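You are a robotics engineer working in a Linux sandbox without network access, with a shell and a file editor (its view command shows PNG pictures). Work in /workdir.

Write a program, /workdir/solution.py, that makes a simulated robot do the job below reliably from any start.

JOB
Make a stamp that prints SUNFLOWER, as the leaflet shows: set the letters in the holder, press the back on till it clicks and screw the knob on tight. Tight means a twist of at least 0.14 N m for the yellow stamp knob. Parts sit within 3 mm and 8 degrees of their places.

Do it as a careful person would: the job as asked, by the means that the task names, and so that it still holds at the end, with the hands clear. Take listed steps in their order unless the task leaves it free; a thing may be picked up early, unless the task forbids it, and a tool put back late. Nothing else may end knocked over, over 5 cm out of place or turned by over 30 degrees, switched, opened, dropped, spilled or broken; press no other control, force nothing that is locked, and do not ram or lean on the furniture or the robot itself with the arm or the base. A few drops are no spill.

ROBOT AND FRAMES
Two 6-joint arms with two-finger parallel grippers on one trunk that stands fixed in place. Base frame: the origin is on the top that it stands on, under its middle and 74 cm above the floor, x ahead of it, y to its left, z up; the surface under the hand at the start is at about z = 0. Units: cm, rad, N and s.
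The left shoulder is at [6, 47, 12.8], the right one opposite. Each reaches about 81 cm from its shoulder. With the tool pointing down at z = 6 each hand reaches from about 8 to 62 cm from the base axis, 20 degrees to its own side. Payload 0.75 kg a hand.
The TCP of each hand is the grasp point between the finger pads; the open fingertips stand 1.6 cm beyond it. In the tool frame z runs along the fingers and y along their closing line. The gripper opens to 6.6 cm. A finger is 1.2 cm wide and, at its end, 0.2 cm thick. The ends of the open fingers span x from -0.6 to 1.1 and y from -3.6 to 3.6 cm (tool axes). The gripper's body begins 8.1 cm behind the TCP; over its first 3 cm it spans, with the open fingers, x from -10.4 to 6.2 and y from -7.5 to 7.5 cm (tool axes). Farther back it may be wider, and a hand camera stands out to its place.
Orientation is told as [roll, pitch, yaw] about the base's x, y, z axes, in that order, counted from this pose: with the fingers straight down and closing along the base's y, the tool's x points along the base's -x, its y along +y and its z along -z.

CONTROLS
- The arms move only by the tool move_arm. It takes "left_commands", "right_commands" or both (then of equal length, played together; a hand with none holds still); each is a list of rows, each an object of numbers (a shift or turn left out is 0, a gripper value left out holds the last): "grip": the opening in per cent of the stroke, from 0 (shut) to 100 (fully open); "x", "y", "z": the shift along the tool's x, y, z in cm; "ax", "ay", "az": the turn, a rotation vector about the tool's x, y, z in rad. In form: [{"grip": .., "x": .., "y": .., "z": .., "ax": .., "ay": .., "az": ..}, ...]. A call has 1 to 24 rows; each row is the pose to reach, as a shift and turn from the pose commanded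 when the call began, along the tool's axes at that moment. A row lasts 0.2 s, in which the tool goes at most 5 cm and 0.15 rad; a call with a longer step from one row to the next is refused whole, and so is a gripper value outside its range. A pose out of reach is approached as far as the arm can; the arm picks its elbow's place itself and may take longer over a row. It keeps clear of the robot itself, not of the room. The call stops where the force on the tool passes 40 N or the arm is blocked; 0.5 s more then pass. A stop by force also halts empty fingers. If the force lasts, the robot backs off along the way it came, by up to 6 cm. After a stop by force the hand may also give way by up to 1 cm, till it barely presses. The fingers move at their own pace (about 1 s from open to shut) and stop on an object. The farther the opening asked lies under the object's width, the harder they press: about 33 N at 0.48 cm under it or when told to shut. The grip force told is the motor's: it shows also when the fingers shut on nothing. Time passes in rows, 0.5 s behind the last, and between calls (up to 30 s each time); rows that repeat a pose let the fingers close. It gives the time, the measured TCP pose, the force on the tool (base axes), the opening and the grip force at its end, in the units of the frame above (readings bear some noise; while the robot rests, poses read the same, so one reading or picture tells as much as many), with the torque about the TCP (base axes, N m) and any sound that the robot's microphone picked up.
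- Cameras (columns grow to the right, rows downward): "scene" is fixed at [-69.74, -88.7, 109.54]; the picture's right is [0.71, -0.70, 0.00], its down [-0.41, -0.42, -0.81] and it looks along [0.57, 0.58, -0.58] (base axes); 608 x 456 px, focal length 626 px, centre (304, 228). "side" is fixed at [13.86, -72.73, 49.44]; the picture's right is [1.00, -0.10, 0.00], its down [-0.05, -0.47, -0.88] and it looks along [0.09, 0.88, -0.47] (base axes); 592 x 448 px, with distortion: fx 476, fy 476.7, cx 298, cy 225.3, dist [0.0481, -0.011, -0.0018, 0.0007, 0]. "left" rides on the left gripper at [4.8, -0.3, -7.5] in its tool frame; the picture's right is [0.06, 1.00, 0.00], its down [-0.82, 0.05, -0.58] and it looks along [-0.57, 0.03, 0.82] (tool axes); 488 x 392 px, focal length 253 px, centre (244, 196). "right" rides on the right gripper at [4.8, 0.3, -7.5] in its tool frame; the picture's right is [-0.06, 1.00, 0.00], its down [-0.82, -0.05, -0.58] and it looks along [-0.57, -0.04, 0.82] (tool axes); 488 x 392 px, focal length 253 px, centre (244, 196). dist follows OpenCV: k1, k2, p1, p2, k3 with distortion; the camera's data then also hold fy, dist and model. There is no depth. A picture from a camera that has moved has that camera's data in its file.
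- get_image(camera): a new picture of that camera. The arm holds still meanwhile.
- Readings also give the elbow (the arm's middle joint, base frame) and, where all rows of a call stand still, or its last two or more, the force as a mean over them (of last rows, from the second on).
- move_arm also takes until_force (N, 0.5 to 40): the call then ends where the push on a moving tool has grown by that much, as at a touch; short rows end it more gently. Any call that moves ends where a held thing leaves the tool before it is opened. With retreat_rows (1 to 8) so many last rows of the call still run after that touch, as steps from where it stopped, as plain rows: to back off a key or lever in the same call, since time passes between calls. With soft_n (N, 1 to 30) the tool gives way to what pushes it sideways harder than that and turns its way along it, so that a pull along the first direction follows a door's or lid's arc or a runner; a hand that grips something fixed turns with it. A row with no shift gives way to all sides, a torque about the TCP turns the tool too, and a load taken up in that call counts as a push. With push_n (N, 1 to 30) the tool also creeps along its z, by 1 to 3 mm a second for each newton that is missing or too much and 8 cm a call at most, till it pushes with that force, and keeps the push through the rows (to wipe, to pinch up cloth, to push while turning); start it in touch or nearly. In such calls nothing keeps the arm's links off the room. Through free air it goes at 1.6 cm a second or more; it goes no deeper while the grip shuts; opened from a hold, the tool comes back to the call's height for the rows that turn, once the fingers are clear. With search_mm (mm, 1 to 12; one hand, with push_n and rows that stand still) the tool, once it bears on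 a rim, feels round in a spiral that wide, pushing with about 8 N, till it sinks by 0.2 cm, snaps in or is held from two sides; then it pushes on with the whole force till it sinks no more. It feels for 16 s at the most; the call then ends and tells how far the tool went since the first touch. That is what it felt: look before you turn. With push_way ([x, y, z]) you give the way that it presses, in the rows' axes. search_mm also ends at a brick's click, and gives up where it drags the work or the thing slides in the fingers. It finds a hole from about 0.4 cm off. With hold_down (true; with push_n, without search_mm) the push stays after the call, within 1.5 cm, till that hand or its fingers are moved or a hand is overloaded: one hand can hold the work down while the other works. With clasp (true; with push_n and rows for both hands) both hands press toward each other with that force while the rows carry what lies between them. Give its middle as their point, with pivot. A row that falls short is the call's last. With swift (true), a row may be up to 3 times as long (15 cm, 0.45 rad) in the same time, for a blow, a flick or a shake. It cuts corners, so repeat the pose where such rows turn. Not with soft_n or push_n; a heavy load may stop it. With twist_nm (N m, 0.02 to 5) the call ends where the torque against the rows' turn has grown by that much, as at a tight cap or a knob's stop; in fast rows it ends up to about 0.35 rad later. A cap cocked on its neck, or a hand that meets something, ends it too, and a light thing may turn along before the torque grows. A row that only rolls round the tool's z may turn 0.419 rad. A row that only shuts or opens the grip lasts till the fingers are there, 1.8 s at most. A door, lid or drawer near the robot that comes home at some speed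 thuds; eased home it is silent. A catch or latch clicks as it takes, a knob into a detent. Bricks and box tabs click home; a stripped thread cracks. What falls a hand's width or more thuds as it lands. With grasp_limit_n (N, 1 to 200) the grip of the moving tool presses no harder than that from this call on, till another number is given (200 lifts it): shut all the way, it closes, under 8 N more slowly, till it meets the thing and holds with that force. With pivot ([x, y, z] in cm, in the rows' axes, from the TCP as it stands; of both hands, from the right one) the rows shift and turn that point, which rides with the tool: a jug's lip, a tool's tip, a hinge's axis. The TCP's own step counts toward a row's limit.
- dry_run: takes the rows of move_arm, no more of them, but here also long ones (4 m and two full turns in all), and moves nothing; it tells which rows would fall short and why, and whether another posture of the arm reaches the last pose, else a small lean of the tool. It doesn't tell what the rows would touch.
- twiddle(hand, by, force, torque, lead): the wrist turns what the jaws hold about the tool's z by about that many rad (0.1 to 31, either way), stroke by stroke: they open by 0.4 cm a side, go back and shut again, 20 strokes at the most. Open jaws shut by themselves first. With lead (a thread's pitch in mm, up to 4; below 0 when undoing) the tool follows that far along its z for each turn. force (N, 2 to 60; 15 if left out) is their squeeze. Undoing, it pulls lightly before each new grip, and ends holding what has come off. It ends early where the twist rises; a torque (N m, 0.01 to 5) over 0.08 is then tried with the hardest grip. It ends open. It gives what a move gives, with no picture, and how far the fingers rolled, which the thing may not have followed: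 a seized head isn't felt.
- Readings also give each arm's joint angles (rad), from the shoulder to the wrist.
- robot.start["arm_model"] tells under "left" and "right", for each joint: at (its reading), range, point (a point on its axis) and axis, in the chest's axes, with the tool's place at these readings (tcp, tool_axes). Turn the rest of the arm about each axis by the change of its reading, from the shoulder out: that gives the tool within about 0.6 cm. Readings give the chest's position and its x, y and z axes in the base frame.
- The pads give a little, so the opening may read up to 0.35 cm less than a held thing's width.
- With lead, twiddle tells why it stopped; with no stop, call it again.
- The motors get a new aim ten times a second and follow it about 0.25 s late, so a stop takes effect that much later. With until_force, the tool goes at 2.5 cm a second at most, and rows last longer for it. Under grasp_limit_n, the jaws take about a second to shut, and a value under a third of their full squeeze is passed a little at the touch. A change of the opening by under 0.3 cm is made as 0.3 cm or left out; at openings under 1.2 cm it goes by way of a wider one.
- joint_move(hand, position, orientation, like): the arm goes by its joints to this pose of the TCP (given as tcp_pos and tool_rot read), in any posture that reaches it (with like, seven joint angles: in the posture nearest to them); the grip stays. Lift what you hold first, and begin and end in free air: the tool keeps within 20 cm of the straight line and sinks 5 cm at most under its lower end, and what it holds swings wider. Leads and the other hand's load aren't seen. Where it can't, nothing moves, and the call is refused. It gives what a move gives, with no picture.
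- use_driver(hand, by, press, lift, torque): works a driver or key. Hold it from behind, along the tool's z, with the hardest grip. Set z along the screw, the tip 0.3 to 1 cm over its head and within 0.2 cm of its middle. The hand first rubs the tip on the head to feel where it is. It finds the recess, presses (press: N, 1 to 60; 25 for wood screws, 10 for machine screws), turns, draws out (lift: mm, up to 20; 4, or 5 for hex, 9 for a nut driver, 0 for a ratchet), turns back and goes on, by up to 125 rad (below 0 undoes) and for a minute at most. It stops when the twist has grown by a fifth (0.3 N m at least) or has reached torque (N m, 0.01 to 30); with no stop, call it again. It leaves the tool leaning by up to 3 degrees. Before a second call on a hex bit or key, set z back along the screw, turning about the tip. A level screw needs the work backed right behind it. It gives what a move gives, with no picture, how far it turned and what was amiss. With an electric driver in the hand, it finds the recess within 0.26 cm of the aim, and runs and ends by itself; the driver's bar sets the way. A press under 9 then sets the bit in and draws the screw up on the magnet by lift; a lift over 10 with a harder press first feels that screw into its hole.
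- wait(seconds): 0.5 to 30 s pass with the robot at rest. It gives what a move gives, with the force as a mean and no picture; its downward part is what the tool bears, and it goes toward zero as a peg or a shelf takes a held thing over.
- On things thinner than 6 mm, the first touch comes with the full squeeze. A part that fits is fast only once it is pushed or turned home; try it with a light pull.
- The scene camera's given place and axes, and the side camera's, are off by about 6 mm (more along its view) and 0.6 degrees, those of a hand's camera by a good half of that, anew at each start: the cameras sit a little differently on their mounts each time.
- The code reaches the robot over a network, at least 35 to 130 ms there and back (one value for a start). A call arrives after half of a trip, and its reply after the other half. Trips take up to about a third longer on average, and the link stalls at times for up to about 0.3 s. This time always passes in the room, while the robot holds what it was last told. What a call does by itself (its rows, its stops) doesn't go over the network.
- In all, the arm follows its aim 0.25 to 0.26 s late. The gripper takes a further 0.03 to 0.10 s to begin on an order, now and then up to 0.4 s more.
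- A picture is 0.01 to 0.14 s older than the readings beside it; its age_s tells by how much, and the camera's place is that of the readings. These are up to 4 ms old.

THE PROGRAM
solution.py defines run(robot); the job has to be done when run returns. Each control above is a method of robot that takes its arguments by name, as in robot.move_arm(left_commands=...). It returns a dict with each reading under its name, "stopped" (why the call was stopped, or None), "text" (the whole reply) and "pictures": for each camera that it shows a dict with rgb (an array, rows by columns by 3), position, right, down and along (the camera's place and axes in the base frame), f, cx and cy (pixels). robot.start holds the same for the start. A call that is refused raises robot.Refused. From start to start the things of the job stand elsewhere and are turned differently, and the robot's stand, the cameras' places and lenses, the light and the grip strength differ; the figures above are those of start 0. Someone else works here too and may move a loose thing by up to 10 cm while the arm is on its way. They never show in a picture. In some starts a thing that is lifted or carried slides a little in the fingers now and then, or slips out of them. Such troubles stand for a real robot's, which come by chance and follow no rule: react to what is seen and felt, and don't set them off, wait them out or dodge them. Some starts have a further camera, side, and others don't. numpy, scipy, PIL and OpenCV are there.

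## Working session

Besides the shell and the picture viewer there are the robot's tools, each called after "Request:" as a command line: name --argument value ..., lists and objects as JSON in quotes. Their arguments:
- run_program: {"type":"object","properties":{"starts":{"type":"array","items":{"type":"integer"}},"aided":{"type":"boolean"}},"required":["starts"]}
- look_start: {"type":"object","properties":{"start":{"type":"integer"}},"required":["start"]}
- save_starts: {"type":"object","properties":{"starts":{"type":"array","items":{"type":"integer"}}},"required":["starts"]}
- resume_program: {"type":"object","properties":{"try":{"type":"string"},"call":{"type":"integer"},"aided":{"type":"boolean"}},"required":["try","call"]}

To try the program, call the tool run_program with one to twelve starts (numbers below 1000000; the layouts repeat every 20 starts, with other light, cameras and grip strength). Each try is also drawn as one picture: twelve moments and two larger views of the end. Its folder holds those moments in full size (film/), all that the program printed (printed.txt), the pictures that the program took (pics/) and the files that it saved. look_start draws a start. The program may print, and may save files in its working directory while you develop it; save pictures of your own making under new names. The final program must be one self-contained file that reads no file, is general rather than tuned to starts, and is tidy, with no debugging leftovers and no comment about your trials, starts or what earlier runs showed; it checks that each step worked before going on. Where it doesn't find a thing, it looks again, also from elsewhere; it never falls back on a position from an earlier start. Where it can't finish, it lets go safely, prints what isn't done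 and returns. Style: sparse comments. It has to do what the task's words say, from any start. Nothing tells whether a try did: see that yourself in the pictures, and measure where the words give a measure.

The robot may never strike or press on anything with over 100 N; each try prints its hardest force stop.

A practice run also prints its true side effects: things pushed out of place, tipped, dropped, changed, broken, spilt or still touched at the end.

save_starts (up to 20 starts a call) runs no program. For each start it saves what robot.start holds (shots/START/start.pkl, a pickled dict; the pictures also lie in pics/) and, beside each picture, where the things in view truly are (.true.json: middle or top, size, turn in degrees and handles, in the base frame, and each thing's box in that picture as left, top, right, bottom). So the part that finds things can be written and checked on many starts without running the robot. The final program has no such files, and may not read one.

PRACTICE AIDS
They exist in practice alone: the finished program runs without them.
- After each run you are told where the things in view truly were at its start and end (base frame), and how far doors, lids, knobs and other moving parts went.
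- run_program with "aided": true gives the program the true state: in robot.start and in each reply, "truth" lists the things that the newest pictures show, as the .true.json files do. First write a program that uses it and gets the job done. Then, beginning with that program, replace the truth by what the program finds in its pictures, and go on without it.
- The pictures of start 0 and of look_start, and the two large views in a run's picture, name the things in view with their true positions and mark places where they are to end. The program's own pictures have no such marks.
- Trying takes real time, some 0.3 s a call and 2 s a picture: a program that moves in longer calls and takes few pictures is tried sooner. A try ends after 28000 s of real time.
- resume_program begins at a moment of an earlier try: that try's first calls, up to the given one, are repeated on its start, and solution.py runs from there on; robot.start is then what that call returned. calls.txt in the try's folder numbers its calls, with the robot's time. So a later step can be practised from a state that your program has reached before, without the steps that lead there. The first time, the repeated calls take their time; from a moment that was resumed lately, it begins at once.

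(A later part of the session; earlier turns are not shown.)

```bash
cd /workdir; cat src/a_geom.py src/b_shapes.py src/c_models.py
```

```text
"""Assembles the SUNFLOWER word stamp. Units: cm, rad, N, s."""
import contextlib
import functools
import itertools
from collections import Counter, namedtuple

import cv2
import numpy as np
from numpy.linalg import norm
from scipy.spatial import ConvexHull
from scipy.spatial.transform import Rotation

DEG = np.pi / 180
GOLDEN_ANGLE = np.pi * (3 - np.sqrt(5))
EX, EY, EZ = np.eye(3)


# ---------------------------------------------------------------- geometry

def turn(v):
    return cv2.Rodrigues(np.asarray(v, float))[0]


def rotvec(R):
    return Rotation.from_matrix(R).as_rotvec()


def pose(p=(0, 0, 0), R=None):
    T = np.eye(4)
    T[:3, 3] = p
    if R is not None:
        T[:3, :3] = R
    return T


def spin(v):
    return pose(R=turn(v))


def inv(T):
    return pose(-T[:3, :3].T @ T[:3, 3], T[:3, :3].T)


def apply(T, X):
    return np.asarray(X, float) @ T[:3, :3].T + T[:3, 3]


def nudge(T, d):
    """T shifted and turned by the six numbers d, along its own axes."""
    return T @ pose(d[:3], turn(d[3:]))


def turns(vectors):
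    T = np.tile(np.eye(4), (len(vectors), 1, 1))
    T[:, :3, :3] = Rotation.from_rotvec(vectors).as_matrix()
    return T


def nudges(d):
    T = turns(d[:, 3:])
    T[:, :3, 3] = d[:, :3]
    return T


def adjoint(T):
    """Takes nudges along the axes of T to the frame in which T is given."""
    R = T[:3, :3]
    return np.block([[R, np.cross(T[:3, 3], R.T).T], [0 * R, R]])


def gap(A, B):
    """The six numbers that nudge A into B."""
    D = inv(A) @ B
    return np.r_[D[:3, 3], rotvec(D[:3, :3])]


def raised(T, dz):
    return pose((0, 0, dz)) @ T


def unit(v):
    return v / np.maximum(norm(v, axis=-1, keepdims=True), 1e-12)


def wrap(a):
    return (a + np.pi) % (2 * np.pi) - np.pi


def heading(T):
    return np.arctan2(T[1, 0], T[0, 0])


def flat(x, y, z, yaw):
    return pose((x, y, z), turn(yaw * EZ))


DOWN = np.diag([-1.0, 1.0, -1.0])


def tool_at(p, yaw, tilt=0):
    return pose(p, turn(yaw * EZ) @ DOWN @ turn(tilt * EY))


# -------------------------------------------------------------- kinematics

UPPER_ARM = np.array([5.955, 0.0, 30.0])
FOREARM, HAND = 30.0, 19.98
JOINT_AXES = (EZ, EY, EY, EZ, EY, EZ)
JOINT_LINKS = (0 * EZ, UPPER_ARM, FOREARM * EZ, 0 * EZ, 0 * EZ, HAND * EZ)
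JOINT_RANGES = {side: np.array([waist, (-1.81, 1.22), (0.4, 3.1), (-3.05, 3.05), (0.15, 2.0), (-3.05, 3.05)]).T
                for side, waist in (('left', (-1.34, 1.05)), ('right', (-1.05, 1.34)))}


def chain(q):
    """Joint points, joint axes and tool pose, from the shoulder."""
    p, R, points, axes = np.zeros(3), np.eye(3), [], []
    for angle, axis, link in zip(q, JOINT_AXES, JOINT_LINKS):
        points.append(p)
        axes.append(R @ axis)
        R = R @ turn(angle * axis)
        p = p + R @ link
    return np.array(points), np.array(axes), pose(p, R)


def forward(q):
    return chain(q)[2]


def inverse(T):
    """Joint angles for many tool poses given from the shoulder; the elbow is straight where they are too far."""
    w = T[:, :3, 3] - HAND * T[:, :3, 2]
    upper, bend = norm(UPPER_ARM), np.arctan2(UPPER_ARM[0], UPPER_ARM[2])
    elbow = np.arccos(np.clip(((w * w).sum(1) - upper ** 2 - FOREARM ** 2) / (2 * upper * FOREARM), -1, 1))
    waist = np.arctan2(w[:, 1], w[:, 0])
    lift = (np.arctan2(norm(w[:, :2], axis=1), w[:, 2])
            - np.arctan2(FOREARM * np.sin(elbow), upper + FOREARM * np.cos(elbow)))
    W = turns(np.outer(-lift - elbow, EY)) @ turns(np.outer(-waist, EZ)) @ T
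    return np.c_[waist, lift - bend, elbow + bend, np.arctan2(W[:, 1, 2], W[:, 0, 2]),
                 np.arccos(np.clip(W[:, 2, 2], -1, 1)), np.arctan2(W[:, 2, 1], -W[:, 2, 0])]


# ------------------------------------------------------------------ shapes

MAT, WOOD, DARK, WHITE, YELLOW, RED, BROWN, ANY = range(8)


def corners(x, y, z):
    return np.array(list(itertools.product(x, y, z)), float)


def block(cx, cy, sx, sy, z0, z1):
    return corners((cx - sx / 2, cx + sx / 2), (cy - sy / 2, cy + sy / 2), (z0, z1))


def lathe(cx, cy, profile, sides=16):
    a = np.arange(sides) * 2 * np.pi / sides
    return np.array([(cx + r * np.cos(t), cy + r * np.sin(t), z) for r, z in profile for t in a])


def spread(a, b, step):
    n = max(1, int(norm(b - a) / step))
    return a + (b - a) * ((np.arange(n) + 0.5) / n)[:, None]


class Shape:
    """Convex solids (vertices, stuff), with points strewn along their edges and printed lines."""

    def __init__(self, solids, lines=(), step=0.08):
        self.solids = solids
        self.stuff = np.array([stuff for _, stuff in solids])
        self.vertices = np.vstack([v for v, _ in solids])
        self.middle = (self.vertices.min(0) + self.vertices.max(0)) / 2
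        self.radius = norm(self.vertices - self.middle, axis=1).max()
        self.levers = norm(np.cross((self.vertices - self.middle)[:, None], np.eye(3)), axis=2).max(0)
        self.centres = np.array([(v.min(0) + v.max(0)) / 2 for v, _ in solids])
        self.radii = np.array([norm(v - c, axis=1).max() for (v, _), c in zip(solids, self.centres)])
        faces, edges = [], [(np.array(a, float), np.array(b, float), EZ, EZ, -1) for a, b in lines]
        for i, (v, _) in enumerate(solids):
            hull = ConvexHull(v)
            eq = hull.equations
            faces.append(eq[np.unique(eq.round(5) + 0.0, axis=0, return_index=True)[1]])
            for f, others in enumerate(hull.neighbors):
                for g in others:
                    if f < g and eq[f, :3] @ eq[g, :3] < 0.9999:
                        a, b = np.intersect1d(hull.simplices[f], hull.simplices[g])
                        edges.append((v[a], v[b], eq[f, :3], eq[g, :3], i))
        most = max(map(len, faces))
        self.planes = np.array([np.r_[f, np.repeat(f[:1], most - len(f), 0)] for f in faces])
        rows = []
        for a, b, n1, n2, owner in edges:
            p = spread(a, b, step if norm(b - a) < 100 else 200)
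            to_end = np.minimum(norm(p - a, axis=1), norm(p - b, axis=1))
            if owner >= 0 and len(faces[owner]) > 12:
                to_end[:] = 9
            rows.append(np.c_[p, to_end, np.tile(np.r_[(b - a) / len(p), n1, n2, owner], (len(p), 1))])
        rows = np.vstack(rows)
        self.points, self.to_end, self.steps = rows[:, :3], rows[:, 3], rows[:, 4:7]
        self.n1, self.n2, self.owner = rows[:, 7:10], rows[:, 10:13], rows[:, 13].astype(int)
        self.frame = np.r_[self.vertices, self.centres, self.points[::int(0.3 / step) + 1]]

    def cast(self, origin, rays):
        """First hits of rays: which rays, their depth, the solid and the face's normal."""
        c = self.centres - origin
        along = unit(rays) @ c.T
        ray, solid = np.nonzero((c * c).sum(1) - np.maximum(along, 0) ** 2 < self.radii ** 2)
        height = (self.planes[..., :3] @ origin + self.planes[..., 3])[solid]
        slope = np.einsum('npk,nk->np', self.planes[solid, :, :3], rays[ray])
        t = -height / np.where(slope == 0, 1e-12, slope)
        enter = np.where(slope < 0, t, -np.inf)
        face, depth = enter.argmax(1), enter.max(1)
        hit = np.nonzero((depth > 0) & (depth < np.where(slope >= 0, t, np.inf).min(1)))[0]
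        hit = hit[np.argsort(depth[hit])]
        hit = hit[np.unique(ray[hit], return_index=True)[1]]
        return ray[hit], depth[hit], solid[hit], self.planes[solid[hit], face[hit], :3]

    def distance(self, points):
        """A lower bound of each point's distance from the shape, negative inside it."""
        out = norm(points[:, None] - self.centres, axis=2) - self.radii
        i, s = np.nonzero(out < 3)
        inside = np.einsum('npk,nk->np', self.planes[s, :, :3], points[i]) + self.planes[s, :, 3]
        out[i, s] = np.maximum(out[i, s], inside.max(1))
        return out.min(1)


class Thing:
    """A shape at the pose T. A resting one is known to stand or lie flat on its support."""

    def __init__(self, shape, T, resting=True):
        self.shape, self.T, self.resting = shape, T, resting
        self.doubt = np.zeros((6, 6))
        self.ink = np.zeros((len(GLYPHS), 4))
        self.nearest, self.inspections, self.fitted = np.inf, 0, False

    def middle(self):
        return apply(self.T, self.shape.middle)

    def heights(self):
        return apply(self.T, self.shape.vertices)[:, 2]

    def distance(self, other):
        """A lower bound of the distance from another thing, negative where they overlap."""
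        apart = norm(self.middle() - other.middle()) - self.shape.radius - other.shape.radius
        if apart > 3:
            return apart
        D = inv(other.T) @ self.T
        return min(other.shape.distance(apply(D, self.shape.frame)).min(),
                   self.shape.distance(apply(inv(D), other.shape.vertices)).min())

    def drift(self, shift):
        """Covariance of a nudge of about that size which leaves the thing on its support."""
        R = np.kron(np.eye(2), self.T[:3, :3])
        held = 0.03 if self.resting else 0.5
        root = R.T @ np.diag([1, 1, held, held, held, 1]) @ R * shift * np.r_[1, 1, 1, 0.5 / self.shape.levers]
        return root @ root.T

    def expect(self, T, slide=0):
        """Takes the thing to rest at T, give or take a slide along its z."""
        self.T, self.resting, self.doubt = T, True, np.diag(np.r_[slide * EZ, 0 * EZ] ** 2)

    def lead(self, letter):
        """By how much the peg's print suits this letter better than any other."""
        i = list(GLYPHS).index(letter)
        return self.ink[i].max() - np.delete(self.ink, i, 0).max()

    def reads(self, letter):
        """Whether the peg surely bears the letter, with its frame the right way round."""
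        ink = self.ink[list(GLYPHS).index(letter)]
        others = ink[1::2] if letter in HALF_TURN_ALIKE else ink[1:]
        return self.lead(letter) > SURE and ink[0] - others.max() > SURE


# ------------------------------------------------------------------ models
# All places are in the board's frame: origin on the table under its middle, axes like the robot's.

WORD, HALF_TURN_ALIKE = 'SUNFLOWER', 'SNO'
SURE = 4.0
MAT_TOP = 0.89
BOARD_SIZE = (32.0, 72.0)
HOLDER_HOME = pose((-7.5, 0, 0))
SLOT_Y = [1.75 * (4 - i) for i in range(len(WORD))]
SLOT_WIDTH, RIM_Z, POST_Z, PIN_Z, PIN_Y = 1.56, 3.51, 5.52, 6.53, 9.2
PEG_WIDTH, PEG_LENGTH, NECK_LENGTH = 1.49, 4.3, 0.91
BACK_WIDTH, BACK_THICKNESS, STUD_TOP, KNOB_HEIGHT, KNOB_WIDTH = 2.56, 1.2, 2.1, 3.5, 3.18
STUD_FOOT = POST_Z + BACK_THICKNESS
ON_ITS_STUD = 141 * DEG
RACKS = list(itertools.product((-10, -3), (-21.5, 21.5)))
RACK_HOLES, RACK_Z, REST_Z, SEATED_Z, LEDGE_Z = (-4.5, 0, 4.5), 2.0, 1.68, 1.2, 2.05


def arc(x, y, rx, ry, start, end):
    return [(x + rx * np.cos(a), y + ry * np.sin(a)) for a in np.linspace(start, end, 16) * DEG]


GLYPHS = {
    'S': [arc(0, 0.52, 0.8, 0.52, 15, 265) + arc(0, -0.52, 0.87, 0.53, 85, -170)],
    'U': [[(-0.82, 1.05)] + arc(0, -0.3, 0.82, 0.75, 180, 360) + [(0.82, 1.05)]],
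    'N': [[(-0.82, -1.05), (-0.82, 1.05), (-0.7, 1.05), (0.7, -1.05), (0.82, -1.05), (0.82, 1.05)]],
    'F': [[(-0.6, -1.05), (-0.6, 1), (0.85, 1)], [(-0.6, -0.1), (0.8, -0.1)]],
    'L': [[(-0.6, 1.05), (-0.6, -1), (0.85, -1)]],
    'O': [arc(0, 0, 1, 1.05, 0, 180) + arc(0, 0, 1, 1.05, 180, 360)],
    'W': [[(-1.38, 1.05), (-0.75, -1.05), (0, 1), (0.75, -1.05), (1.38, 1.05)]],
    'E': [[(0.8, 1), (-0.72, 1), (-0.72, -1), (0.85, -1)], [(-0.72, 0), (0.7, 0)]],
    'R': [[(-0.85, -1.05), (-0.85, 1)] + arc(0.2, 0.44, 0.62, 0.56, 90, -90) + [(-0.85, -0.12)],
          [(0.2, -0.15), (0.88, -1.05)]],
    'A': [[(-0.92, -1.05), (-0.08, 1.03), (0.08, 1.03), (0.92, -1.05)], [(-0.6, -0.42), (0.6, -0.42)]],
    'D': [[(-0.82, -1), (-0.82, 1)] + arc(0, 0, 0.92, 1, 90, -90) + [(-0.82, -1)]],
    'Y': [[(-0.82, 1.05), (0, -0.15), (0.82, 1.05)], [(0, -0.15), (0, -1.05)]],
}


def comb(x, y, width, length, holes, hole, z, stuff):
    """A bar along y with square holes through it."""
    solids = [(corners((x + s * hole / 2, x + s * width / 2), (y - length / 2, y + length / 2), z), stuff)
              for s in (-1, 1)]
    ys = [-length / 2] + [h + s * hole / 2 for h in sorted(holes) for s in (-1, 1)] + [length / 2]
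    return solids + [(corners((x - hole / 2, x + hole / 2), (y + a, y + b), z), stuff)
                     for a, b in zip(ys[::2], ys[1::2])]


def make_board():
    solids = [(block(0, 0, 400, 400, -1, 0), WOOD), (block(0, 0, *BOARD_SIZE, 0, MAT_TOP - 0.1), WOOD),
              (block(0, 0, *BOARD_SIZE, MAT_TOP - 0.1, MAT_TOP), MAT)]
    for x, y in RACKS:
        solids += comb(x, y, 2.8, 12.6, RACK_HOLES, 1.26, (MAT_TOP, RACK_Z), BROWN)
    solids += [(block(3, y, 0.8, 2, MAT_TOP, REST_Z), WOOD) for y in (-2.5, 10.5)]
    for s in (-1, 1):
        solids.append((corners((-9.6, -5.4), (s * 10.06, s * 11), (MAT_TOP, 2.68)), WOOD))
        solids += [(corners(x, (s * 8.2, s * 10.06), (MAT_TOP, 2.68)), WOOD) for x in ((-9.6, -8.86), (-6.14, -5.4))]
    grid = ([((x, -34, 0.9), (x, 34, 0.9)) for x in range(-14, 15, 2)]
            + [((-14, y, 0.9), (14, y, 0.9)) for y in range(-34, 35, 2)])
    return Shape(solids, grid, step=0.12)


def make_holder():
    solids = comb(0, 0, 2.6, 16.86, SLOT_Y, SLOT_WIDTH, (1.72, RIM_Z), DARK)
    for s in (-1, 1):
        solids.append((corners((-1.3, 1.3), (s * 8.43, s * 10), (1.72, POST_Z)), DARK))
        solids.append((lathe(0, s * PIN_Y, [(0.33, POST_Z), (0.33, PIN_Z - 0.2), (0.15, PIN_Z)], 12), ANY))
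    return Shape(solids)


def make_finger(s):
    """A finger in the tool's frame when the grip is shut; s is its side."""
    blade = np.array([(0.79, 0, 1.6), (0.79, 0.2, 1.6), (-0.18, 0, 1.58), (-0.18, 0.2, 1.58),
                      (1.92, 0.6, -4.0), (1.92, 2.64, -4.0), (-2.62, 0.68, -5.1), (-2.62, 2.9, -5.1)])
    root = corners((-3, 2.3), (0.6, 3.3), (-4.25, -8.1))
    return Shape([(blade * [1, s, 1], DARK), (root * [1, s, 1], ANY)])


def finger_outline(s):
    lines = (((0.85, 0.32, 1.32), (1.81, 2.4, -3.44)), ((-0.3, 0.03, 1.25), (-2.38, 0.61, -4.43)),
             ((0.6, 0, 1.596), (0.0, 0, 1.584)))
    return [np.array(line) * [1, s, 1] for line in lines]


BOARD, HOLDER = make_board(), make_holder()
FITTINGS = Shape(BOARD.solids[3:], step=1)
PEG = Shape([(block(0, 0, PEG_WIDTH, PEG_WIDTH, NECK_LENGTH, PEG_LENGTH - 0.01), WOOD),
             (block(0, 0, PEG_WIDTH, PEG_WIDTH, PEG_LENGTH - 0.01, PEG_LENGTH), WHITE),
             (block(0, 0, 1.1, 1.1, 0.21, NECK_LENGTH), WOOD), (block(0, 0, 1.08, 1.08, 0, 0.21), RED)])
BACK = Shape(comb(0, 0, BACK_WIDTH, 19.98, (-PIN_Y, PIN_Y), 0.76, (0, BACK_THICKNESS), BROWN)
             + [(lathe(0, 0, [(0.25, BACK_THICKNESS), (0.25, STUD_TOP - 0.2), (0.19, STUD_TOP)], 12), YELLOW)])
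KNOB = Shape([(lathe(0, 0, [(1.59, 1.76), (1.59, 3.0), (1.25, 3.4), (0.5, KNOB_HEIGHT)], 24), YELLOW),
              (lathe(0, 0, [(0.9, 0), (0.9, 1.76)], 24), ANY)])
STAMP = Shape(HOLDER.solids + [(v + POST_Z * EZ, stuff) for v, stuff in BACK.solids]
              + [(block(0, 0, PEG_WIDTH, 2 * SLOT_Y[0] + PEG_WIDTH, RIM_Z, POST_Z), WOOD)])
FINGERS = {s: make_finger(s) for s in (-1, 1)}
PALM = Shape([(corners(*box), DARK) for box in (
    ((-2.6, 2.6), (-7.5, 7.5), (-11.5, -8.1)), ((2.6, 6.2), (-1.5, 1.5), (-10, -6.8)),
    ((-11, -2.6), (-2.6, 2.6), (-14, -8.3)), ((-3.5, 3.5), (-3.5, 3.5), (-24, -11.5)))], step=1.5)
LEAFLET = Shape([(np.vstack([corners((17.1, 37), (-21.5, 21.5), [0]), corners([32.4], (-21.5, 21.5), [27])]), ANY)], step=9)
TRUNK = Shape([(lathe(0, 0, [(5.6, 0), (5.6, 5.5), (4, 11)]), ANY),
               (np.vstack([lathe(-1.3, 0, [(2.2, 10)]), lathe(-17, 0, [(2.2, 60)])]), ANY)], step=9)
SHOULDER = Shape([(lathe(0, 0, [(10, -12.8), (10, 5)]), ANY)], step=9)


def fingers_at(tool, width):
    return [Thing(shape, tool @ pose((0, s * width / 2, 0))) for s, shape in FINGERS.items()]


def ground(p):
    return MAT_TOP * (abs(p[..., :2]) < np.array(BOARD_SIZE) / 2).all(-1)


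SEATS = {PEG: np.r_[[(x, y + dy, RACK_Z - NECK_LENGTH) for x, y in RACKS for dy in RACK_HOLES],
                    apply(HOLDER_HOME, corners([0], SLOT_Y, (SEATED_Z, LEDGE_Z)))],
         KNOB: apply(HOLDER_HOME, [(0, 0, STUD_FOOT + 0.35)]),
         BACK: np.r_[apply(HOLDER_HOME, [(0, 0, POST_Z + 0.1)]), [(3, 4, REST_Z)]]}


def stands(middles, levels, seats):
    """Whether parts with these middles and lowest levels stand on free ground or in one of the seats."""
    seated = (norm(middles[:, None, :2] - seats[:, :2], axis=2) < 0.7) & (abs(levels[:, None] - seats[:, 2]) < 0.01)
    beside = (abs(middles - HOLDER_HOME[:3, 3])[:, :2] > (1.7, 10.4)).any(1)
    return seated.any(1) | beside & (abs(levels - ground(middles)) < 0.01)
```

```bash
cd /workdir; cat src/d_vision.py src/f_find.py
```

```text
# ------------------------------------------------------------------ vision

GAMMA = 2.4
MAT_HUE = np.array([-0.54, 0, 0.03], np.float32)


def ramp(v, low, high):
    return np.clip((v - low) / (high - low), 0, 1)


def sample(image, uv):
    points = uv.reshape(-1, 2).astype(np.float32)
    padded = np.zeros((len(points) // 1024 + 1, 1024, 2), np.float32)
    padded.reshape(-1, 2)[:len(points)] = points
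    out = cv2.remap(image, padded, None, cv2.INTER_LINEAR, borderMode=cv2.BORDER_REPLICATE)
    return out.reshape((-1,) + image.shape[2:])[:len(points)].reshape(uv.shape[:-1] + image.shape[2:])


class View:
    """A picture, its camera's pose T and, per pixel, how well the colour suits each stuff."""

    def __init__(self, picture):
        axes = np.c_[picture['right'], picture['down'], picture['along']]
        self.told = pose(picture['position'], Rotation.from_matrix(axes).as_matrix())
        self.T = self.told
        self.f, self.centre = picture['f'], np.array([picture['cx'], picture['cy']]) - 0.5
        self.size = np.array(picture['rgb'].shape[1::-1])
        self.light = cv2.GaussianBlur(picture['rgb'].astype(np.float32) ** GAMMA, (0, 0), 0.6)
        self.rgb = self.light ** (1 / GAMMA)
        self.fingers = []
        colour = np.log(self.rgb + 8)
        teal = colour[::3, ::3][colour[::3, ::3, 1] - colour[::3, ::3, 0] > 0.35]
        if len(teal) > 500:
            colour -= np.clip(np.median(teal - teal[:, 1:2], 0) - MAT_HUE, -0.07, 0.07) * 0.7
        self.colour = colour
        red, green, blue = colour.transpose(2, 0, 1)
        mat = ramp(green - red, 0.2, 0.42)
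        warm = np.maximum(ramp(red - blue, 0.1, 0.3), 0.8 * ramp(red, 5.42, 5.54)) * ramp(red - green, -0.12, -0.02)
        grey = (1 - ramp(red - blue, 0.2, 0.4)) * (1 - mat)
        dark = np.maximum(grey * (1 - ramp(green, 4.8, 5.2)), 1 - ramp(green, 3.5, 4.0))
        white = grey * (0.4 + 0.6 * ramp(green, 4.3, 5.0))
        yellow = ramp(2 * green - blue - red, 0.25, 0.6) * (1 - mat)
        rubber = np.maximum(ramp(red - green, 0.3, 0.55), 0.7 * (1 - mat) * (1 - ramp(green, 3.8, 4.4)))
        brown = ramp(red - green, 0.02, 0.09) * (0.3 + 0.7 * ramp(red - green - 0.4 * (red - blue), -0.02, 0.02))
        self.brass = ((green - blue - 1.3 * (red - green) > 0.15) | (green > 5.45)) & (red - green > -0.05)
        self.halves = np.dstack([mat, warm, dark, white]), np.dstack([yellow, rubber, brown, np.full_like(mat, 0.7)])
        self.suits = np.dstack(self.halves)

    def suit(self, uv):
        return np.concatenate([sample(half, uv) for half in self.halves], -1)

    def project(self, X):
        c = apply(inv(self.T), X)
        return c[..., :2] / np.maximum(c[..., 2:], 0.1) * self.f + self.centre, c[..., 2]

    def rays(self, uv):
        d = (np.asarray(uv, float) - self.centre) / self.f
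        return np.concatenate([d, np.ones(d.shape[:-1] + (1,))], -1) @ self.T[:3, :3].T

    def at_height(self, uv, z):
        d = self.rays(uv)
        return self.T[:3, 3] + d * (z - self.T[2, 3]) / np.minimum(d[..., 2:], -1e-3)

    def inside(self, uv, margin=3):
        return ((uv > margin) & (uv < self.size - 1 - margin)).all(-1)

    def hand(self):
        return [Thing(f.shape, self.T @ f.T) for f in self.fingers]

    def cast(self, uv, things):
        """What the pixels show: depth, index of the thing (-1 for none), stuff and normal."""
        rays = self.rays(uv)
        depth, which = np.full(len(uv), 1e3), np.full(len(uv), -1)
        stuff, normal = np.full(len(uv), ANY), np.zeros((len(uv), 3))
        for i, thing in enumerate(things):
            R = thing.T[:3, :3]
            ray, d, solid, n = thing.shape.cast(apply(inv(thing.T), self.T[:3, 3]), rays @ R)
            near = d < depth[ray]
            ray = ray[near]
            depth[ray], which[ray] = d[near], i
            stuff[ray], normal[ray] = thing.shape.stuff[solid[near]], n[near] @ R.T
        return depth, which, stuff, normal


Edges = namedtuple('Edges', 'points across sides lit line')
Marks = namedtuple('Marks', 'points across uv weight')


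def pick(rows, keep):
    return type(rows)(*(column[keep] for column in rows))


def visible_edges(view, thing, scene, spacing=5.0):
    """Points of the thing at which the picture should show an edge, and what lies on either side."""
    s = thing.shape
    X = apply(thing.T, s.points)
    uv, depth = view.project(X)
    eye = apply(inv(thing.T), view.T[:3, 3]) - s.points
    front1, front2 = (eye * s.n1).sum(1) > 0, (eye * s.n2).sum(1) > 0
    sharp = (s.n1 * s.n2).sum(1) < 0.7
    keep = np.nonzero((depth > 1) & view.inside(uv, 4)
                      & ((front1 != front2) | front1 & (sharp | (s.owner < 0))))[0]
    run = view.project(X[keep] + s.steps[keep] @ thing.T[:3, :3].T)[0] - uv[keep]
    length = norm(run, axis=1)
    line = s.owner[keep] < 0
    count = np.cumsum(length / np.where(line, 2.5 * spacing, spacing)).astype(int)
    chosen = (np.diff(count, prepend=0) > 0) & (s.to_end[keep] * length / norm(s.steps[keep], axis=1) > 2)
    keep, line, across = keep[chosen], line[chosen], unit(run[chosen])[:, ::-1] * [1, -1]
    uv, depth = uv[keep], depth[keep]
    things = [thing] + [t for t in scene if t is not thing] + view.hand()
    probes = uv[:, None] + np.array([-2.5, -0.3, 0.3, 2.5])[:, None] * across[:, None]
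    d, which, stuff, normal = (a.reshape((len(uv), 4) + a.shape[1:])
                               for a in view.cast(probes.reshape(-1, 2), things))
    slack = 0.05 + 0.012 * depth
    free = (d[:, 1:3].min(1) > depth - slack) & (d.min(1) > depth - 8 * slack)
    own = ((which[:, 1:3] == 0) & (abs(d[:, 1:3] - depth[:, None]) < slack[:, None])).any(1)
    bent = (normal[:, 1] * normal[:, 2]).sum(1) < 0.8
    change = stuff[:, 1] != stuff[:, 2]
    clean = (stuff[:, 0] == stuff[:, 1]) & (stuff[:, 2] == stuff[:, 3])
    clean |= (stuff[:, :3] == (WOOD, WOOD, RED)).all(1) | (stuff[:, 1:] == (RED, WOOD, WOOD)).all(1)
    clean &= change | ((normal[:, ::2] * normal[:, 1::2]).sum(2).min(1) > 0.8)
    apart = abs(d[:, 1] - d[:, 2]) > 0.5
    ok = free & own & clean & np.where(line, (stuff == MAT).all(1), change | bent | apart)
    lit = np.where(change, 0, normal[:, 2, 2] - normal[:, 1, 2])
    return pick(Edges(s.points[keep], across, stuff[:, 1:3], lit, line), ok)


def find_marks(view, thing, edges, reach):
    """Searches the picture across each expected edge, up to reach pixels to either side."""
    uv = view.project(apply(thing.T, edges.points))[0]
    offsets = np.arange(-2 * np.ceil(reach) - 5, 2 * np.ceil(reach) + 6) / 2
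    grid = uv[:, None] + offsets[:, None] * edges.across[:, None]
    side = edges.across[:, ::-1] * [1, -1] * np.where(edges.line, 2.4, 0.8)[:, None]
    linear = np.mean([sample(view.light, grid + k * side[:, None]) for k in range(-2, 3)], 0)
    profile = linear ** (1 / GAMMA)
    suits = view.suit(grid)
    suits[..., MAT + 1:] = np.maximum(suits[..., MAT + 1:], 0.25 * (1 - suits[..., MAT, None]))
    rows = np.arange(len(uv))
    rise = profile[:, 6:-2] - profile[:, 2:-6]
    light = profile.mean(2)
    ridge = 3 * (light[:, 4:-4] - np.maximum(light[:, 8:], light[:, :-8]) / 2
                 - (light[:, 8:] + light[:, :-8]) / 4)
    strength = np.where(edges.line[:, None], ridge, norm(rise, axis=2))
    fit = (0.1 + suits[rows, :-8, edges.sides[:, 0]]) * (0.1 + suits[rows, 8:, edges.sides[:, 1]]) / 1.21
    fit *= np.where(edges.lit[:, None] * rise.sum(2) < -0.3 * norm(rise, axis=2), 0.35, 1)
    left, mid, right = strength[:, :-2], strength[:, 1:-1], strength[:, 2:]
    scale = np.where(edges.line, 8, 25)[:, None]
    quality = np.where((mid >= left) & (mid > right) & (mid > 4), fit[:, 1:-1] * mid / (abs(mid) + scale), 0)
    quality *= view.inside(grid[:, 5:-5], 2)
    best = (quality * np.exp(-0.5 * (offsets[5:-5] / reach) ** 2)).argmax(1)
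    # Blur is symmetric in linear light only, so the exact place is taken there.
    step = np.einsum('nok,nk->no', linear[:, 4:] - linear[:, :-4], rise[rows, best + 1])
    peak = np.where(edges.line[:, None], np.pad(ridge, ((0, 0), (2, 2)), 'edge'), step)
    top = best + 2 + np.argmax([peak[rows, best + k] for k in (2, 3, 4)], 0)
    a, b, c = (peak[rows, top + k] for k in (-1, 0, 1))
    shift = offsets[2:-2][top] + 0.25 * np.clip((a - c) / np.minimum(a - 2 * b + c, -1e-6), -1, 1)
    return Marks(edges.points, edges.across, uv + shift[:, None] * edges.across, quality[rows, best])


def misfit(view, thing, marks):
    """Pixel residuals of the marks and their derivatives by nudges of the camera and of the thing."""
    D = inv(view.T) @ thing.T
    c = apply(D, marks.points)
    xy = c[:, :2] / c[:, 2:]
    residual = ((xy * view.f + view.centre - marks.uv) * marks.across).sum(1)
    g = np.c_[marks.across, -(marks.across * xy).sum(1)] * view.f / c[:, 2:]
    h = g @ D[:3, :3]
    return residual, -np.c_[g, np.cross(c, g)], np.c_[h, np.cross(marks.points, h)]


def trust(residual, marks, width):
    return marks.weight * np.maximum(1 - (residual / width) ** 2, 0) ** 2


def sigmas(shift, angle):
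    return np.diag(1 / np.r_[np.broadcast_to(shift, 3), np.broadcast_to(angle, 3) * DEG] ** 2)


PIXEL_SIGMA = 0.8


def align(movers, sightings, reaches):
    """Fits the poses of views and things to the edges in the pictures.

    movers: (view or thing, prior pose, prior information). sightings: (view, thing, scene).
    Returns the information on the movers and, per sighting, the share of edges found and their number.
    """
    slot = {id(m[0]): slice(6 * i, 6 * i + 6) for i, m in enumerate(movers)}
    for reach in reaches:
        found = []
        for view, thing, scene in sightings:
            edges = visible_edges(view, thing, scene, 5.0 if thing.shape.radii.max() > 5 else 3.0)
            if reach > 6:
                edges = pick(edges, edges.sides[:, 0] != edges.sides[:, 1])
            found.append(find_marks(view, thing, edges, reach))
        for width in np.geomspace(1.5 * reach, max(1.2, 0.4 * reach), 5):
            H, b, shares = np.zeros((6 * len(movers),) * 2), np.zeros(6 * len(movers)), []
            for mover, prior, info in movers:
                s = slot[id(mover)]
                H[s, s] += info
                b[s] += info @ gap(mover.T, prior)
            for (view, thing, _), marks in zip(sightings, found):
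                residual, *derivatives = misfit(view, thing, marks)
                J = np.zeros((len(residual), len(b)))
                for owner, derivative in zip((view, thing), derivatives):
                    if id(owner) in slot:
                        J[:, slot[id(owner)]] = derivative
                w = trust(residual, marks, width) / max(PIXEL_SIGMA, 0.25 * width) ** 2
                H += J.T * w @ J
                b -= J.T @ (w * residual)
                good = (marks.weight > 0.1) & (abs(residual) < 1)
                shares.append((good.sum() / max(len(good), 1), good.sum()))
            step = np.linalg.solve(H, b)
            for mover, _, _ in movers:
                mover.T = nudge(mover.T, step[slot[id(mover)]])
    return H, np.array(shares)


def search_pose(view, board, covariance, rng):
    """Coarse camera pose: the one, drawn around view.T, at which the mat's outline and colour fit best."""
    x, y = np.meshgrid(np.arange(-40, 40, 0.5), np.arange(-60, 60, 0.5))
    eye = view.T[:3, 3]
    ray, _, solid, _ = board.shape.cast(eye, np.c_[x.ravel(), y.ravel(), np.full(x.size, MAT_TOP)] - eye)
    chart = np.zeros(x.size, np.float32)
    chart[ray] = board.shape.stuff[solid] == MAT
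    uv = rng.uniform(0, view.size - 1, (3000, 2))
    uv = uv[view.cast(uv, view.hand())[1] < 0]
    seen = sample(view.suits[..., MAT].copy(), uv)
    weight = 1 - 0.6 * sample(view.suits[..., DARK].copy(), uv)
    local = view.rays(uv) @ view.T[:3, :3]
    mean, spread_, prior = np.zeros(6), covariance, np.linalg.inv(covariance)
    for blur in (3, 3, 2, 2, 1.5, 1.5, 1, 1, 1, 1):
        smooth = cv2.GaussianBlur(chart.reshape(x.shape), (0, 0), blur)
        draws = rng.multivariate_normal(mean, spread_, 500)
        poses = np.array([nudge(view.T, d) for d in draws])
        rays = local @ poses[:, :3, :3].transpose(0, 2, 1)
        t = (MAT_TOP - poses[:, None, 2, 3:]) / np.minimum(rays[..., 2:], -1e-2)
        expected = sample(smooth, (poses[:, None, :2, 3] + rays[..., :2] * t + [40, 60]).clip(0, 300) * 2)
        cost = (expected - seen) ** 2 @ weight + 0.5 * np.einsum('ni,ij,nj->n', draws, prior, draws)
        best = draws[np.argsort(cost)[:40]]
        spread_ = 0.7 * np.cov(best.T) + 0.3 * spread_
        mean = best.mean(0)
    return nudge(view.T, mean)


# ---------------------------------------------------------- finding things

def find_board(pictures):
    """The board's pose in the base frame: the rectangle that holds most mat and least table."""
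    x, y = np.meshgrid(np.arange(-20, 90, 0.5), np.arange(-80, 80, 0.5))
    votes = np.zeros(x.shape, np.float32)
    for name, picture in pictures.items():
        view = View(picture)
        uv, depth = view.project(np.dstack([x, y, np.full_like(x, MAT_TOP)]))
        vote = sample(view.suits[..., MAT] - view.suits[..., WOOD], uv) * (view.inside(uv) & (depth > 1))
        votes += vote * (0.3 if name in ('left', 'right') else 1)
    best = (-np.inf, None)
    for yaw in np.arange(-20, 21, 2) * DEG:
        M = cv2.getRotationMatrix2D((110, 160), yaw / DEG, 1)
        score = cv2.blur(cv2.warpAffine(votes, M, votes.shape[::-1]), [int(2 * s) + 1 for s in BOARD_SIZE])
        _, top, _, at = cv2.minMaxLoc(score)
        u, v = cv2.invertAffineTransform(M) @ (*at, 1)
        best = max(best, (top * (1 - 0.3 * abs(yaw)), (u / 2 - 20, v / 2 - 80, 0, yaw)))
    return flat(*best[1])


def draw_glyph(strokes):
    image = np.zeros((200, 200), np.uint8)
    cv2.polylines(image, [np.int32(np.array(s) * [40, -40] + 100) for s in strokes], False, 255, 16)
    return cv2.resize(image, (50, 50), interpolation=cv2.INTER_AREA) / 255


INK = np.array([draw_glyph(strokes) for strokes in GLYPHS.values()])
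# Each printed face: its middle, right and up in the peg's frame, and half the letter's height.
PRINTS = (((0, 0, PEG_LENGTH), -EY, EX, 0.325),
          ((-PEG_WIDTH / 2, 0, 3.3), -EY, EZ, 0.41), ((PEG_WIDTH / 2, 0, 3.3), EY, EZ, 0.41))


def read_peg(view, peg, scene):
    """Weighs each letter and quarter turn by the label and the side print."""
    spots = corners(np.linspace(-1.75, 1.75, 15), np.linspace(-1.6, 1.6, 13), [0])[:, :2]
    things = [peg] + [t for t in scene if t is not peg] + view.hand()
    for quarter, (middle, right, up, size) in itertools.product(range(4), PRINTS):
        face = peg.T @ spin(quarter * np.pi / 2 * EZ) @ pose(middle, np.c_[right, up, np.cross(right, up)])
        eye = apply(inv(face), view.T[:3, 3])
        pixels = (view.f / norm(eye)) ** 2 * eye[2] / norm(eye)
        if eye[2] < 0.3 * norm(eye) or pixels < 25:
            continue
        inner = spots[abs(spots[:, 0]) * size < 0.6]
        uv, depth = view.project(apply(face, np.c_[inner * size, 0 * inner[:, 0]]))
        seen, which, _, _ = view.cast(uv, things)
        clear = view.inside(uv) & (which == 0) & (abs(seen - depth) < 0.1)
        if clear.mean() < 0.7:
            continue
        rays = view.rays(uv[clear, None] + 1.1 * corners((-1, 0, 1), (-1, 0, 1), [0])[:, :2]) @ face[:3, :3]
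        at = (eye - rays * eye[2] / rays[..., 2:])[..., :2] / size
        column, row = np.clip(at * [10, -10] + 25, 0, 49).astype(int).transpose(2, 0, 1)
        drawn = np.log(1 - 0.93 * INK[:, row, column].mean(2)) / GAMMA
        trend = np.linalg.qr(np.c_[inner[clear], np.ones(clear.sum())])[0]
        shade = sample(view.colour, uv[clear]).mean(1)
        shade, drawn = shade - trend @ (trend.T @ shade), drawn - drawn @ trend @ trend.T
        depth = np.clip(drawn @ shade / (drawn ** 2).sum(1), 0.6, 1.6)
        left = ((shade - depth[:, None] * drawn) ** 2).mean(1)
        peg.ink[:, quarter] += min(pixels / 10, 12) * np.log(((shade ** 2).mean() + 0.002) / (left + 0.002))


def orient_peg(peg):
    """Turns the peg's frame to the quarter that its print suits best."""
    letter, quarter = np.unravel_index((peg.ink + (1, 0, 0, 0)).argmax(), peg.ink.shape)
    quarter %= 2 if list(GLYPHS)[letter] in HALF_TURN_ALIKE else 4
    R = spin(quarter * np.pi / 2 * EZ)
    peg.T, peg.ink, peg.doubt = peg.T @ R, np.roll(peg.ink, -quarter, 1), adjoint(R).T @ peg.doubt @ adjoint(R)


SIDES = unit(np.array([(np.cos(GOLDEN_ANGLE * i), np.sin(GOLDEN_ANGLE * i), z / np.sqrt(1 - z * z))
                       for i, z in enumerate(np.linspace(-0.993, 0.993, 140))]))


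@functools.cache
def probes(shape):
    """For each side that the shape may be seen from: points on its edges and faces, with weights."""
    thing, rng, rows = Thing(shape, np.eye(4)), np.random.default_rng(0), []
    view = View({'rgb': np.zeros((4, 4, 3)), 'position': 0 * EZ, 'right': EX, 'down': EY, 'along': EZ,
                 'f': 700, 'cx': 200, 'cy': 200})
    view.size = np.array([400, 400])
    for side in SIDES:
        right = unit(np.cross(side, EZ))
        view.T = pose(shape.middle + 40 * side, np.c_[right, np.cross(-side, right), -side])
        edges = visible_edges(view, thing, [], 2.0)
        chosen = np.linspace(0, len(edges.points) - 1, 40).astype(int)
        uv = rng.uniform(-1, 1, (1500, 2)) * shape.radius * 18 + 200
        depth, which, stuff, _ = view.cast(uv, [thing])
        count = np.bincount(stuff[which == 0], minlength=ANY + 1) * (np.arange(ANY + 1) != ANY)
        chance = np.cumsum(((which == 0) / np.sqrt(np.maximum(count, 1))[stuff])[np.argsort(stuff)])
        faces = np.argsort(stuff)[np.searchsorted(chance, (np.arange(20) + 0.5) / 20 * chance[-1])]
        rows.append((np.r_[edges.points[chosen], view.T[:3, 3] + view.rays(uv[faces]) * depth[faces, None]],
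                     edges.across[chosen] @ view.T[:3, :2].T, stuff[faces], len(edges.points)))
    points, across, stuff, length = map(np.array, zip(*rows))
    return points, across, stuff, np.sqrt(length / length.max())


@functools.lru_cache(1)
def contours(view):
    """Per pixel: the structure tensor of the colours, and whether the fingers leave it free."""
    gx, gy = (cv2.Sobel(view.colour, cv2.CV_32F, *d) / 8 for d in ((1, 0), (0, 1)))
    tensor = cv2.GaussianBlur(np.dstack([(gx * gx).mean(2), (gx * gy).mean(2), (gy * gy).mean(2)]), (0, 0), 0.9)
    free = np.zeros(tensor.shape[:2], np.float32)
    free[2:-2, 2:-2] = 1
    for finger in view.hand():
        for vertices, _ in finger.shape.solids:
            uv = view.project(apply(finger.T, vertices))[0]
            cv2.fillConvexPoly(free, cv2.convexHull(np.int32(uv.clip(-9999, 9999))), 0)
    return np.dstack([tensor, cv2.erode(free, np.ones((3, 3)))])


def rate(view, shape, poses):
    """How well the picture shows the shape at each of the poses."""
    points, across, stuff, weight = probes(shape)
    D = inv(view.T) @ poses
    R = D[:, :3, :3]
    side = ((-np.einsum('nji,nj->ni', R, D[:, :3, 3]) - shape.middle) @ SIDES.T).argmax(1)
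    c = points[side] @ R.transpose(0, 2, 1) + D[:, None, :3, 3]
    rays = c[..., :2] / np.maximum(c[..., 2:], 0.1)
    uv = (rays * view.f + view.centre).clip(-9, 999)
    xx, xy, yy, free = sample(contours(view), uv).transpose(2, 0, 1)
    n = unit((across[side] @ R.transpose(0, 2, 1))[..., :2])
    over = (xx[:, :40] * n[..., 0] ** 2 + 2 * xy[:, :40] * n[..., 0] * n[..., 1] + yy[:, :40] * n[..., 1] ** 2).clip(0)
    strength = (np.sqrt(over) - np.sqrt(((xx + yy)[:, :40] - over).clip(0))).clip(0)
    suit = np.take_along_axis(view.suit(uv[:, 40:]), stuff[side][..., None], 2)[..., 0]
    return (np.c_[strength / (strength + 0.025) - 0.25, suit - 0.65] * free).sum(1) * weight[side]


def hunt(view, shape, poses, shake, rounds):
    """The best pose that comes of rating the given ones and shaking the best of them."""
    for scale in rounds:
        best = poses[np.argsort(-rate(view, shape, poses))[:25]]
        poses = np.r_[best, shake(np.repeat(best, 24, 0), scale)]
    return poses[rate(view, shape, poses).argmax()]


def guess_pose(view, shape, uv, anchor, stance, rng):
    """Hunts for the shape with the anchor (a middle and a spread) at the pixel, in a stance or in any (None)."""
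    eye, n = view.T[:3, 3], 1200 if stance is not None and shape is not BACK else 5000
    seats = SEATS[shape] if stance == 0 else np.zeros((0, 3))

    def lowest(poses):
        corner = shape.vertices[(poses[:, 2, :3] @ shape.vertices.T).argmin(1)]
        return np.einsum('nij,nj->ni', poses[:, :3, :3], corner) + poses[:, :3, 3]

    def lower(poses, level):
        ray = poses[:, :3, :3] @ shape.middle + poses[:, :3, 3] - eye
        poses[:, :3, 3] += ray * ((level - lowest(poses)[:, 2]) / np.minimum(ray[:, 2], -1))[:, None]
        return poses

    def supported(poses):
        middle, low = poses[:, :3, :3] @ shape.middle + poses[:, :3, 3], lowest(poses)
        if stance is None:
            return poses[low[:, 2] > ground(low) - 0.01]
        return poses[stands(middle, low[:, 2], seats)]

    def shake(poses, scale):
        level, middle = lowest(poses)[:, 2], poses[:, :3, :3] @ shape.middle + poses[:, :3, 3]
        angles = rng.normal(size=(len(poses), 3)) * scale * 0.3
        moved = poses @ turns(angles / shape.levers) if stance is None else turns(angles * EZ / shape.radius) @ poses
        moved[:, :3, 3] = middle + rng.normal(size=middle.shape) * 0.15 * scale - moved[:, :3, :3] @ shape.middle
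        return supported(lower(moved, level))

    level = rng.choice(sorted({0, MAT_TOP, *seats[:, 2]}), n)
    poses = turns(rng.uniform(0, 2 * np.pi, (n, 1)) * EZ)
    if stance is not None:
        poses = poses @ spin(stance * EY)
    elif shape is BACK:
        rolls = np.where(rng.random((n, 1)) < 0.6, rng.normal(size=(n, 1)) * 0.2, rng.uniform(0, 2.6, (n, 1)))
        poses = poses @ turns(rng.normal(size=(n, 1)) * rng.choice([0.06, 0.2], (n, 1)) * EX) @ turns(rolls * EY)
    else:
        rolls = rng.normal(size=(n, 1)) * rng.choice([0.03, 0.4], (n, 1))
        poses = poses @ turns(rng.uniform(0, 2.3, (n, 1)) * EY) @ turns(rolls * EZ)
    if stance is None:
        level = np.where(rng.random(n) < 0.7, level, rng.choice([REST_Z, RACK_Z, RIM_Z, POST_Z, PIN_Z], n))
    held = np.einsum('nij,nj->ni', poses[:, :3, :3], anchor[0] + rng.uniform(-1, 1, (n, 3)) * anchor[1])
    height = level + held[:, 2] - lowest(poses)[:, 2]
    poses[:, :3, 3] = view.at_height(uv, height[:, None]) - held
    poses = supported(poses)
    rounds = (1, 0.6, 0.35) if stance is not None else (1.5, 1, 1, 0.6, 0.6, 0.35)
    return hunt(view, shape, poses, shake, rounds) if len(poses) else None


def blobs(view, mask, height, least, most):
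    """Middles of the mask's patches whose area, seen at that height, lies between least and most."""
    _, _, stats, middles = cv2.connectedComponentsWithStats(np.uint8(mask & (contours(view)[..., 3] > 0)))
    far = view.project(view.at_height(middles[1:], height))[1]
    area = stats[1:, cv2.CC_STAT_AREA] * (far / view.f) ** 2
    return middles[1:][(area > least) & (area < most) & (stats[1:, cv2.CC_STAT_AREA] > 2)]


def morph(mask, step, size):
    return cv2.morphologyEx(np.uint8(mask), step, np.ones((size, size))) > 0


def seeds(view, expected, free, rng):
    """Pixels at which a part may show, each with the shape, an anchor on it and its stances.

    expected is the stuff that each pixel should show; free tells where no known part does.
    """
    red, green, blue = view.colour.transpose(2, 0, 1)
    brown = view.suits[..., BROWN] > 0.8
    white = morph((abs(red - blue) < 0.19) & (abs(red - green) < 0.11) & (green > 4.6), cv2.MORPH_CLOSE, 3)
    for uv in blobs(view, morph(white & free, cv2.MORPH_OPEN, 3), 5, 0.7, 5.5):
        yield uv, PEG, ((0, 0, PEG_LENGTH), (0.3, 0.3, 0)), (0, np.pi / 2, None)
    for uv in blobs(view, (green - blue > 0.75) & free, 3.5, 2, 20):
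        yield uv, KNOB, ((0, 0, 2.6), (0.6, 0.6, 0.6)), (0, np.pi / 2, np.pi, None)
    amid_brown = cv2.blur(np.float32(brown & (free | (expected == WHITE) | (expected == BROWN))), (25, 25)) > 0.25
    for uv in blobs(view, morph(view.brass, cv2.MORPH_CLOSE, 3), 3, 0.08, 1.2):
        at = int(uv[1]), int(uv[0])
        if amid_brown[at] and (free[at] or expected[at] in (WHITE, BROWN)):
            yield uv, BACK, ((0, 0, 1.7), (0.15, 0.15, 0.25)), (0, None, np.pi / 2)
    rows, columns = np.nonzero(morph(brown & free & (expected != BROWN), cv2.MORPH_ERODE, 7))
    for i in rng.permutation(len(rows))[:25]:
        uv = np.array([columns[i], rows[i]], float)
        yield uv, BACK, ((0, 0, 0.7), (1.1, 9.5, 0.4)), (0, None, np.pi / 2, ON_ITS_STUD)
    redness = red - green
    rubber = (redness > 0.3) & (redness > cv2.blur(redness, (13, 13)) + 0.12)
    for uv in blobs(view, rubber & free & ~morph(expected == BROWN, cv2.MORPH_DILATE, 5), 1.5, 0.04, 2):
        yield uv, PEG, ((0, 0, 0.1), (0.5, 0.5, 0.1)), (np.pi / 2, 0, np.pi, None)
    wood = (view.suits[..., WOOD] > 0.7) & ~brown & (green - blue < 0.75) & np.isin(expected, (MAT, DARK))
    for uv in blobs(view, morph(wood & free, cv2.MORPH_OPEN, 5), 3, 1.2, 12):
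        yield uv, PEG, ((0, 0, 2.5), (0.5, 0.5, 1.3)), (np.pi / 2, 0, None)
```

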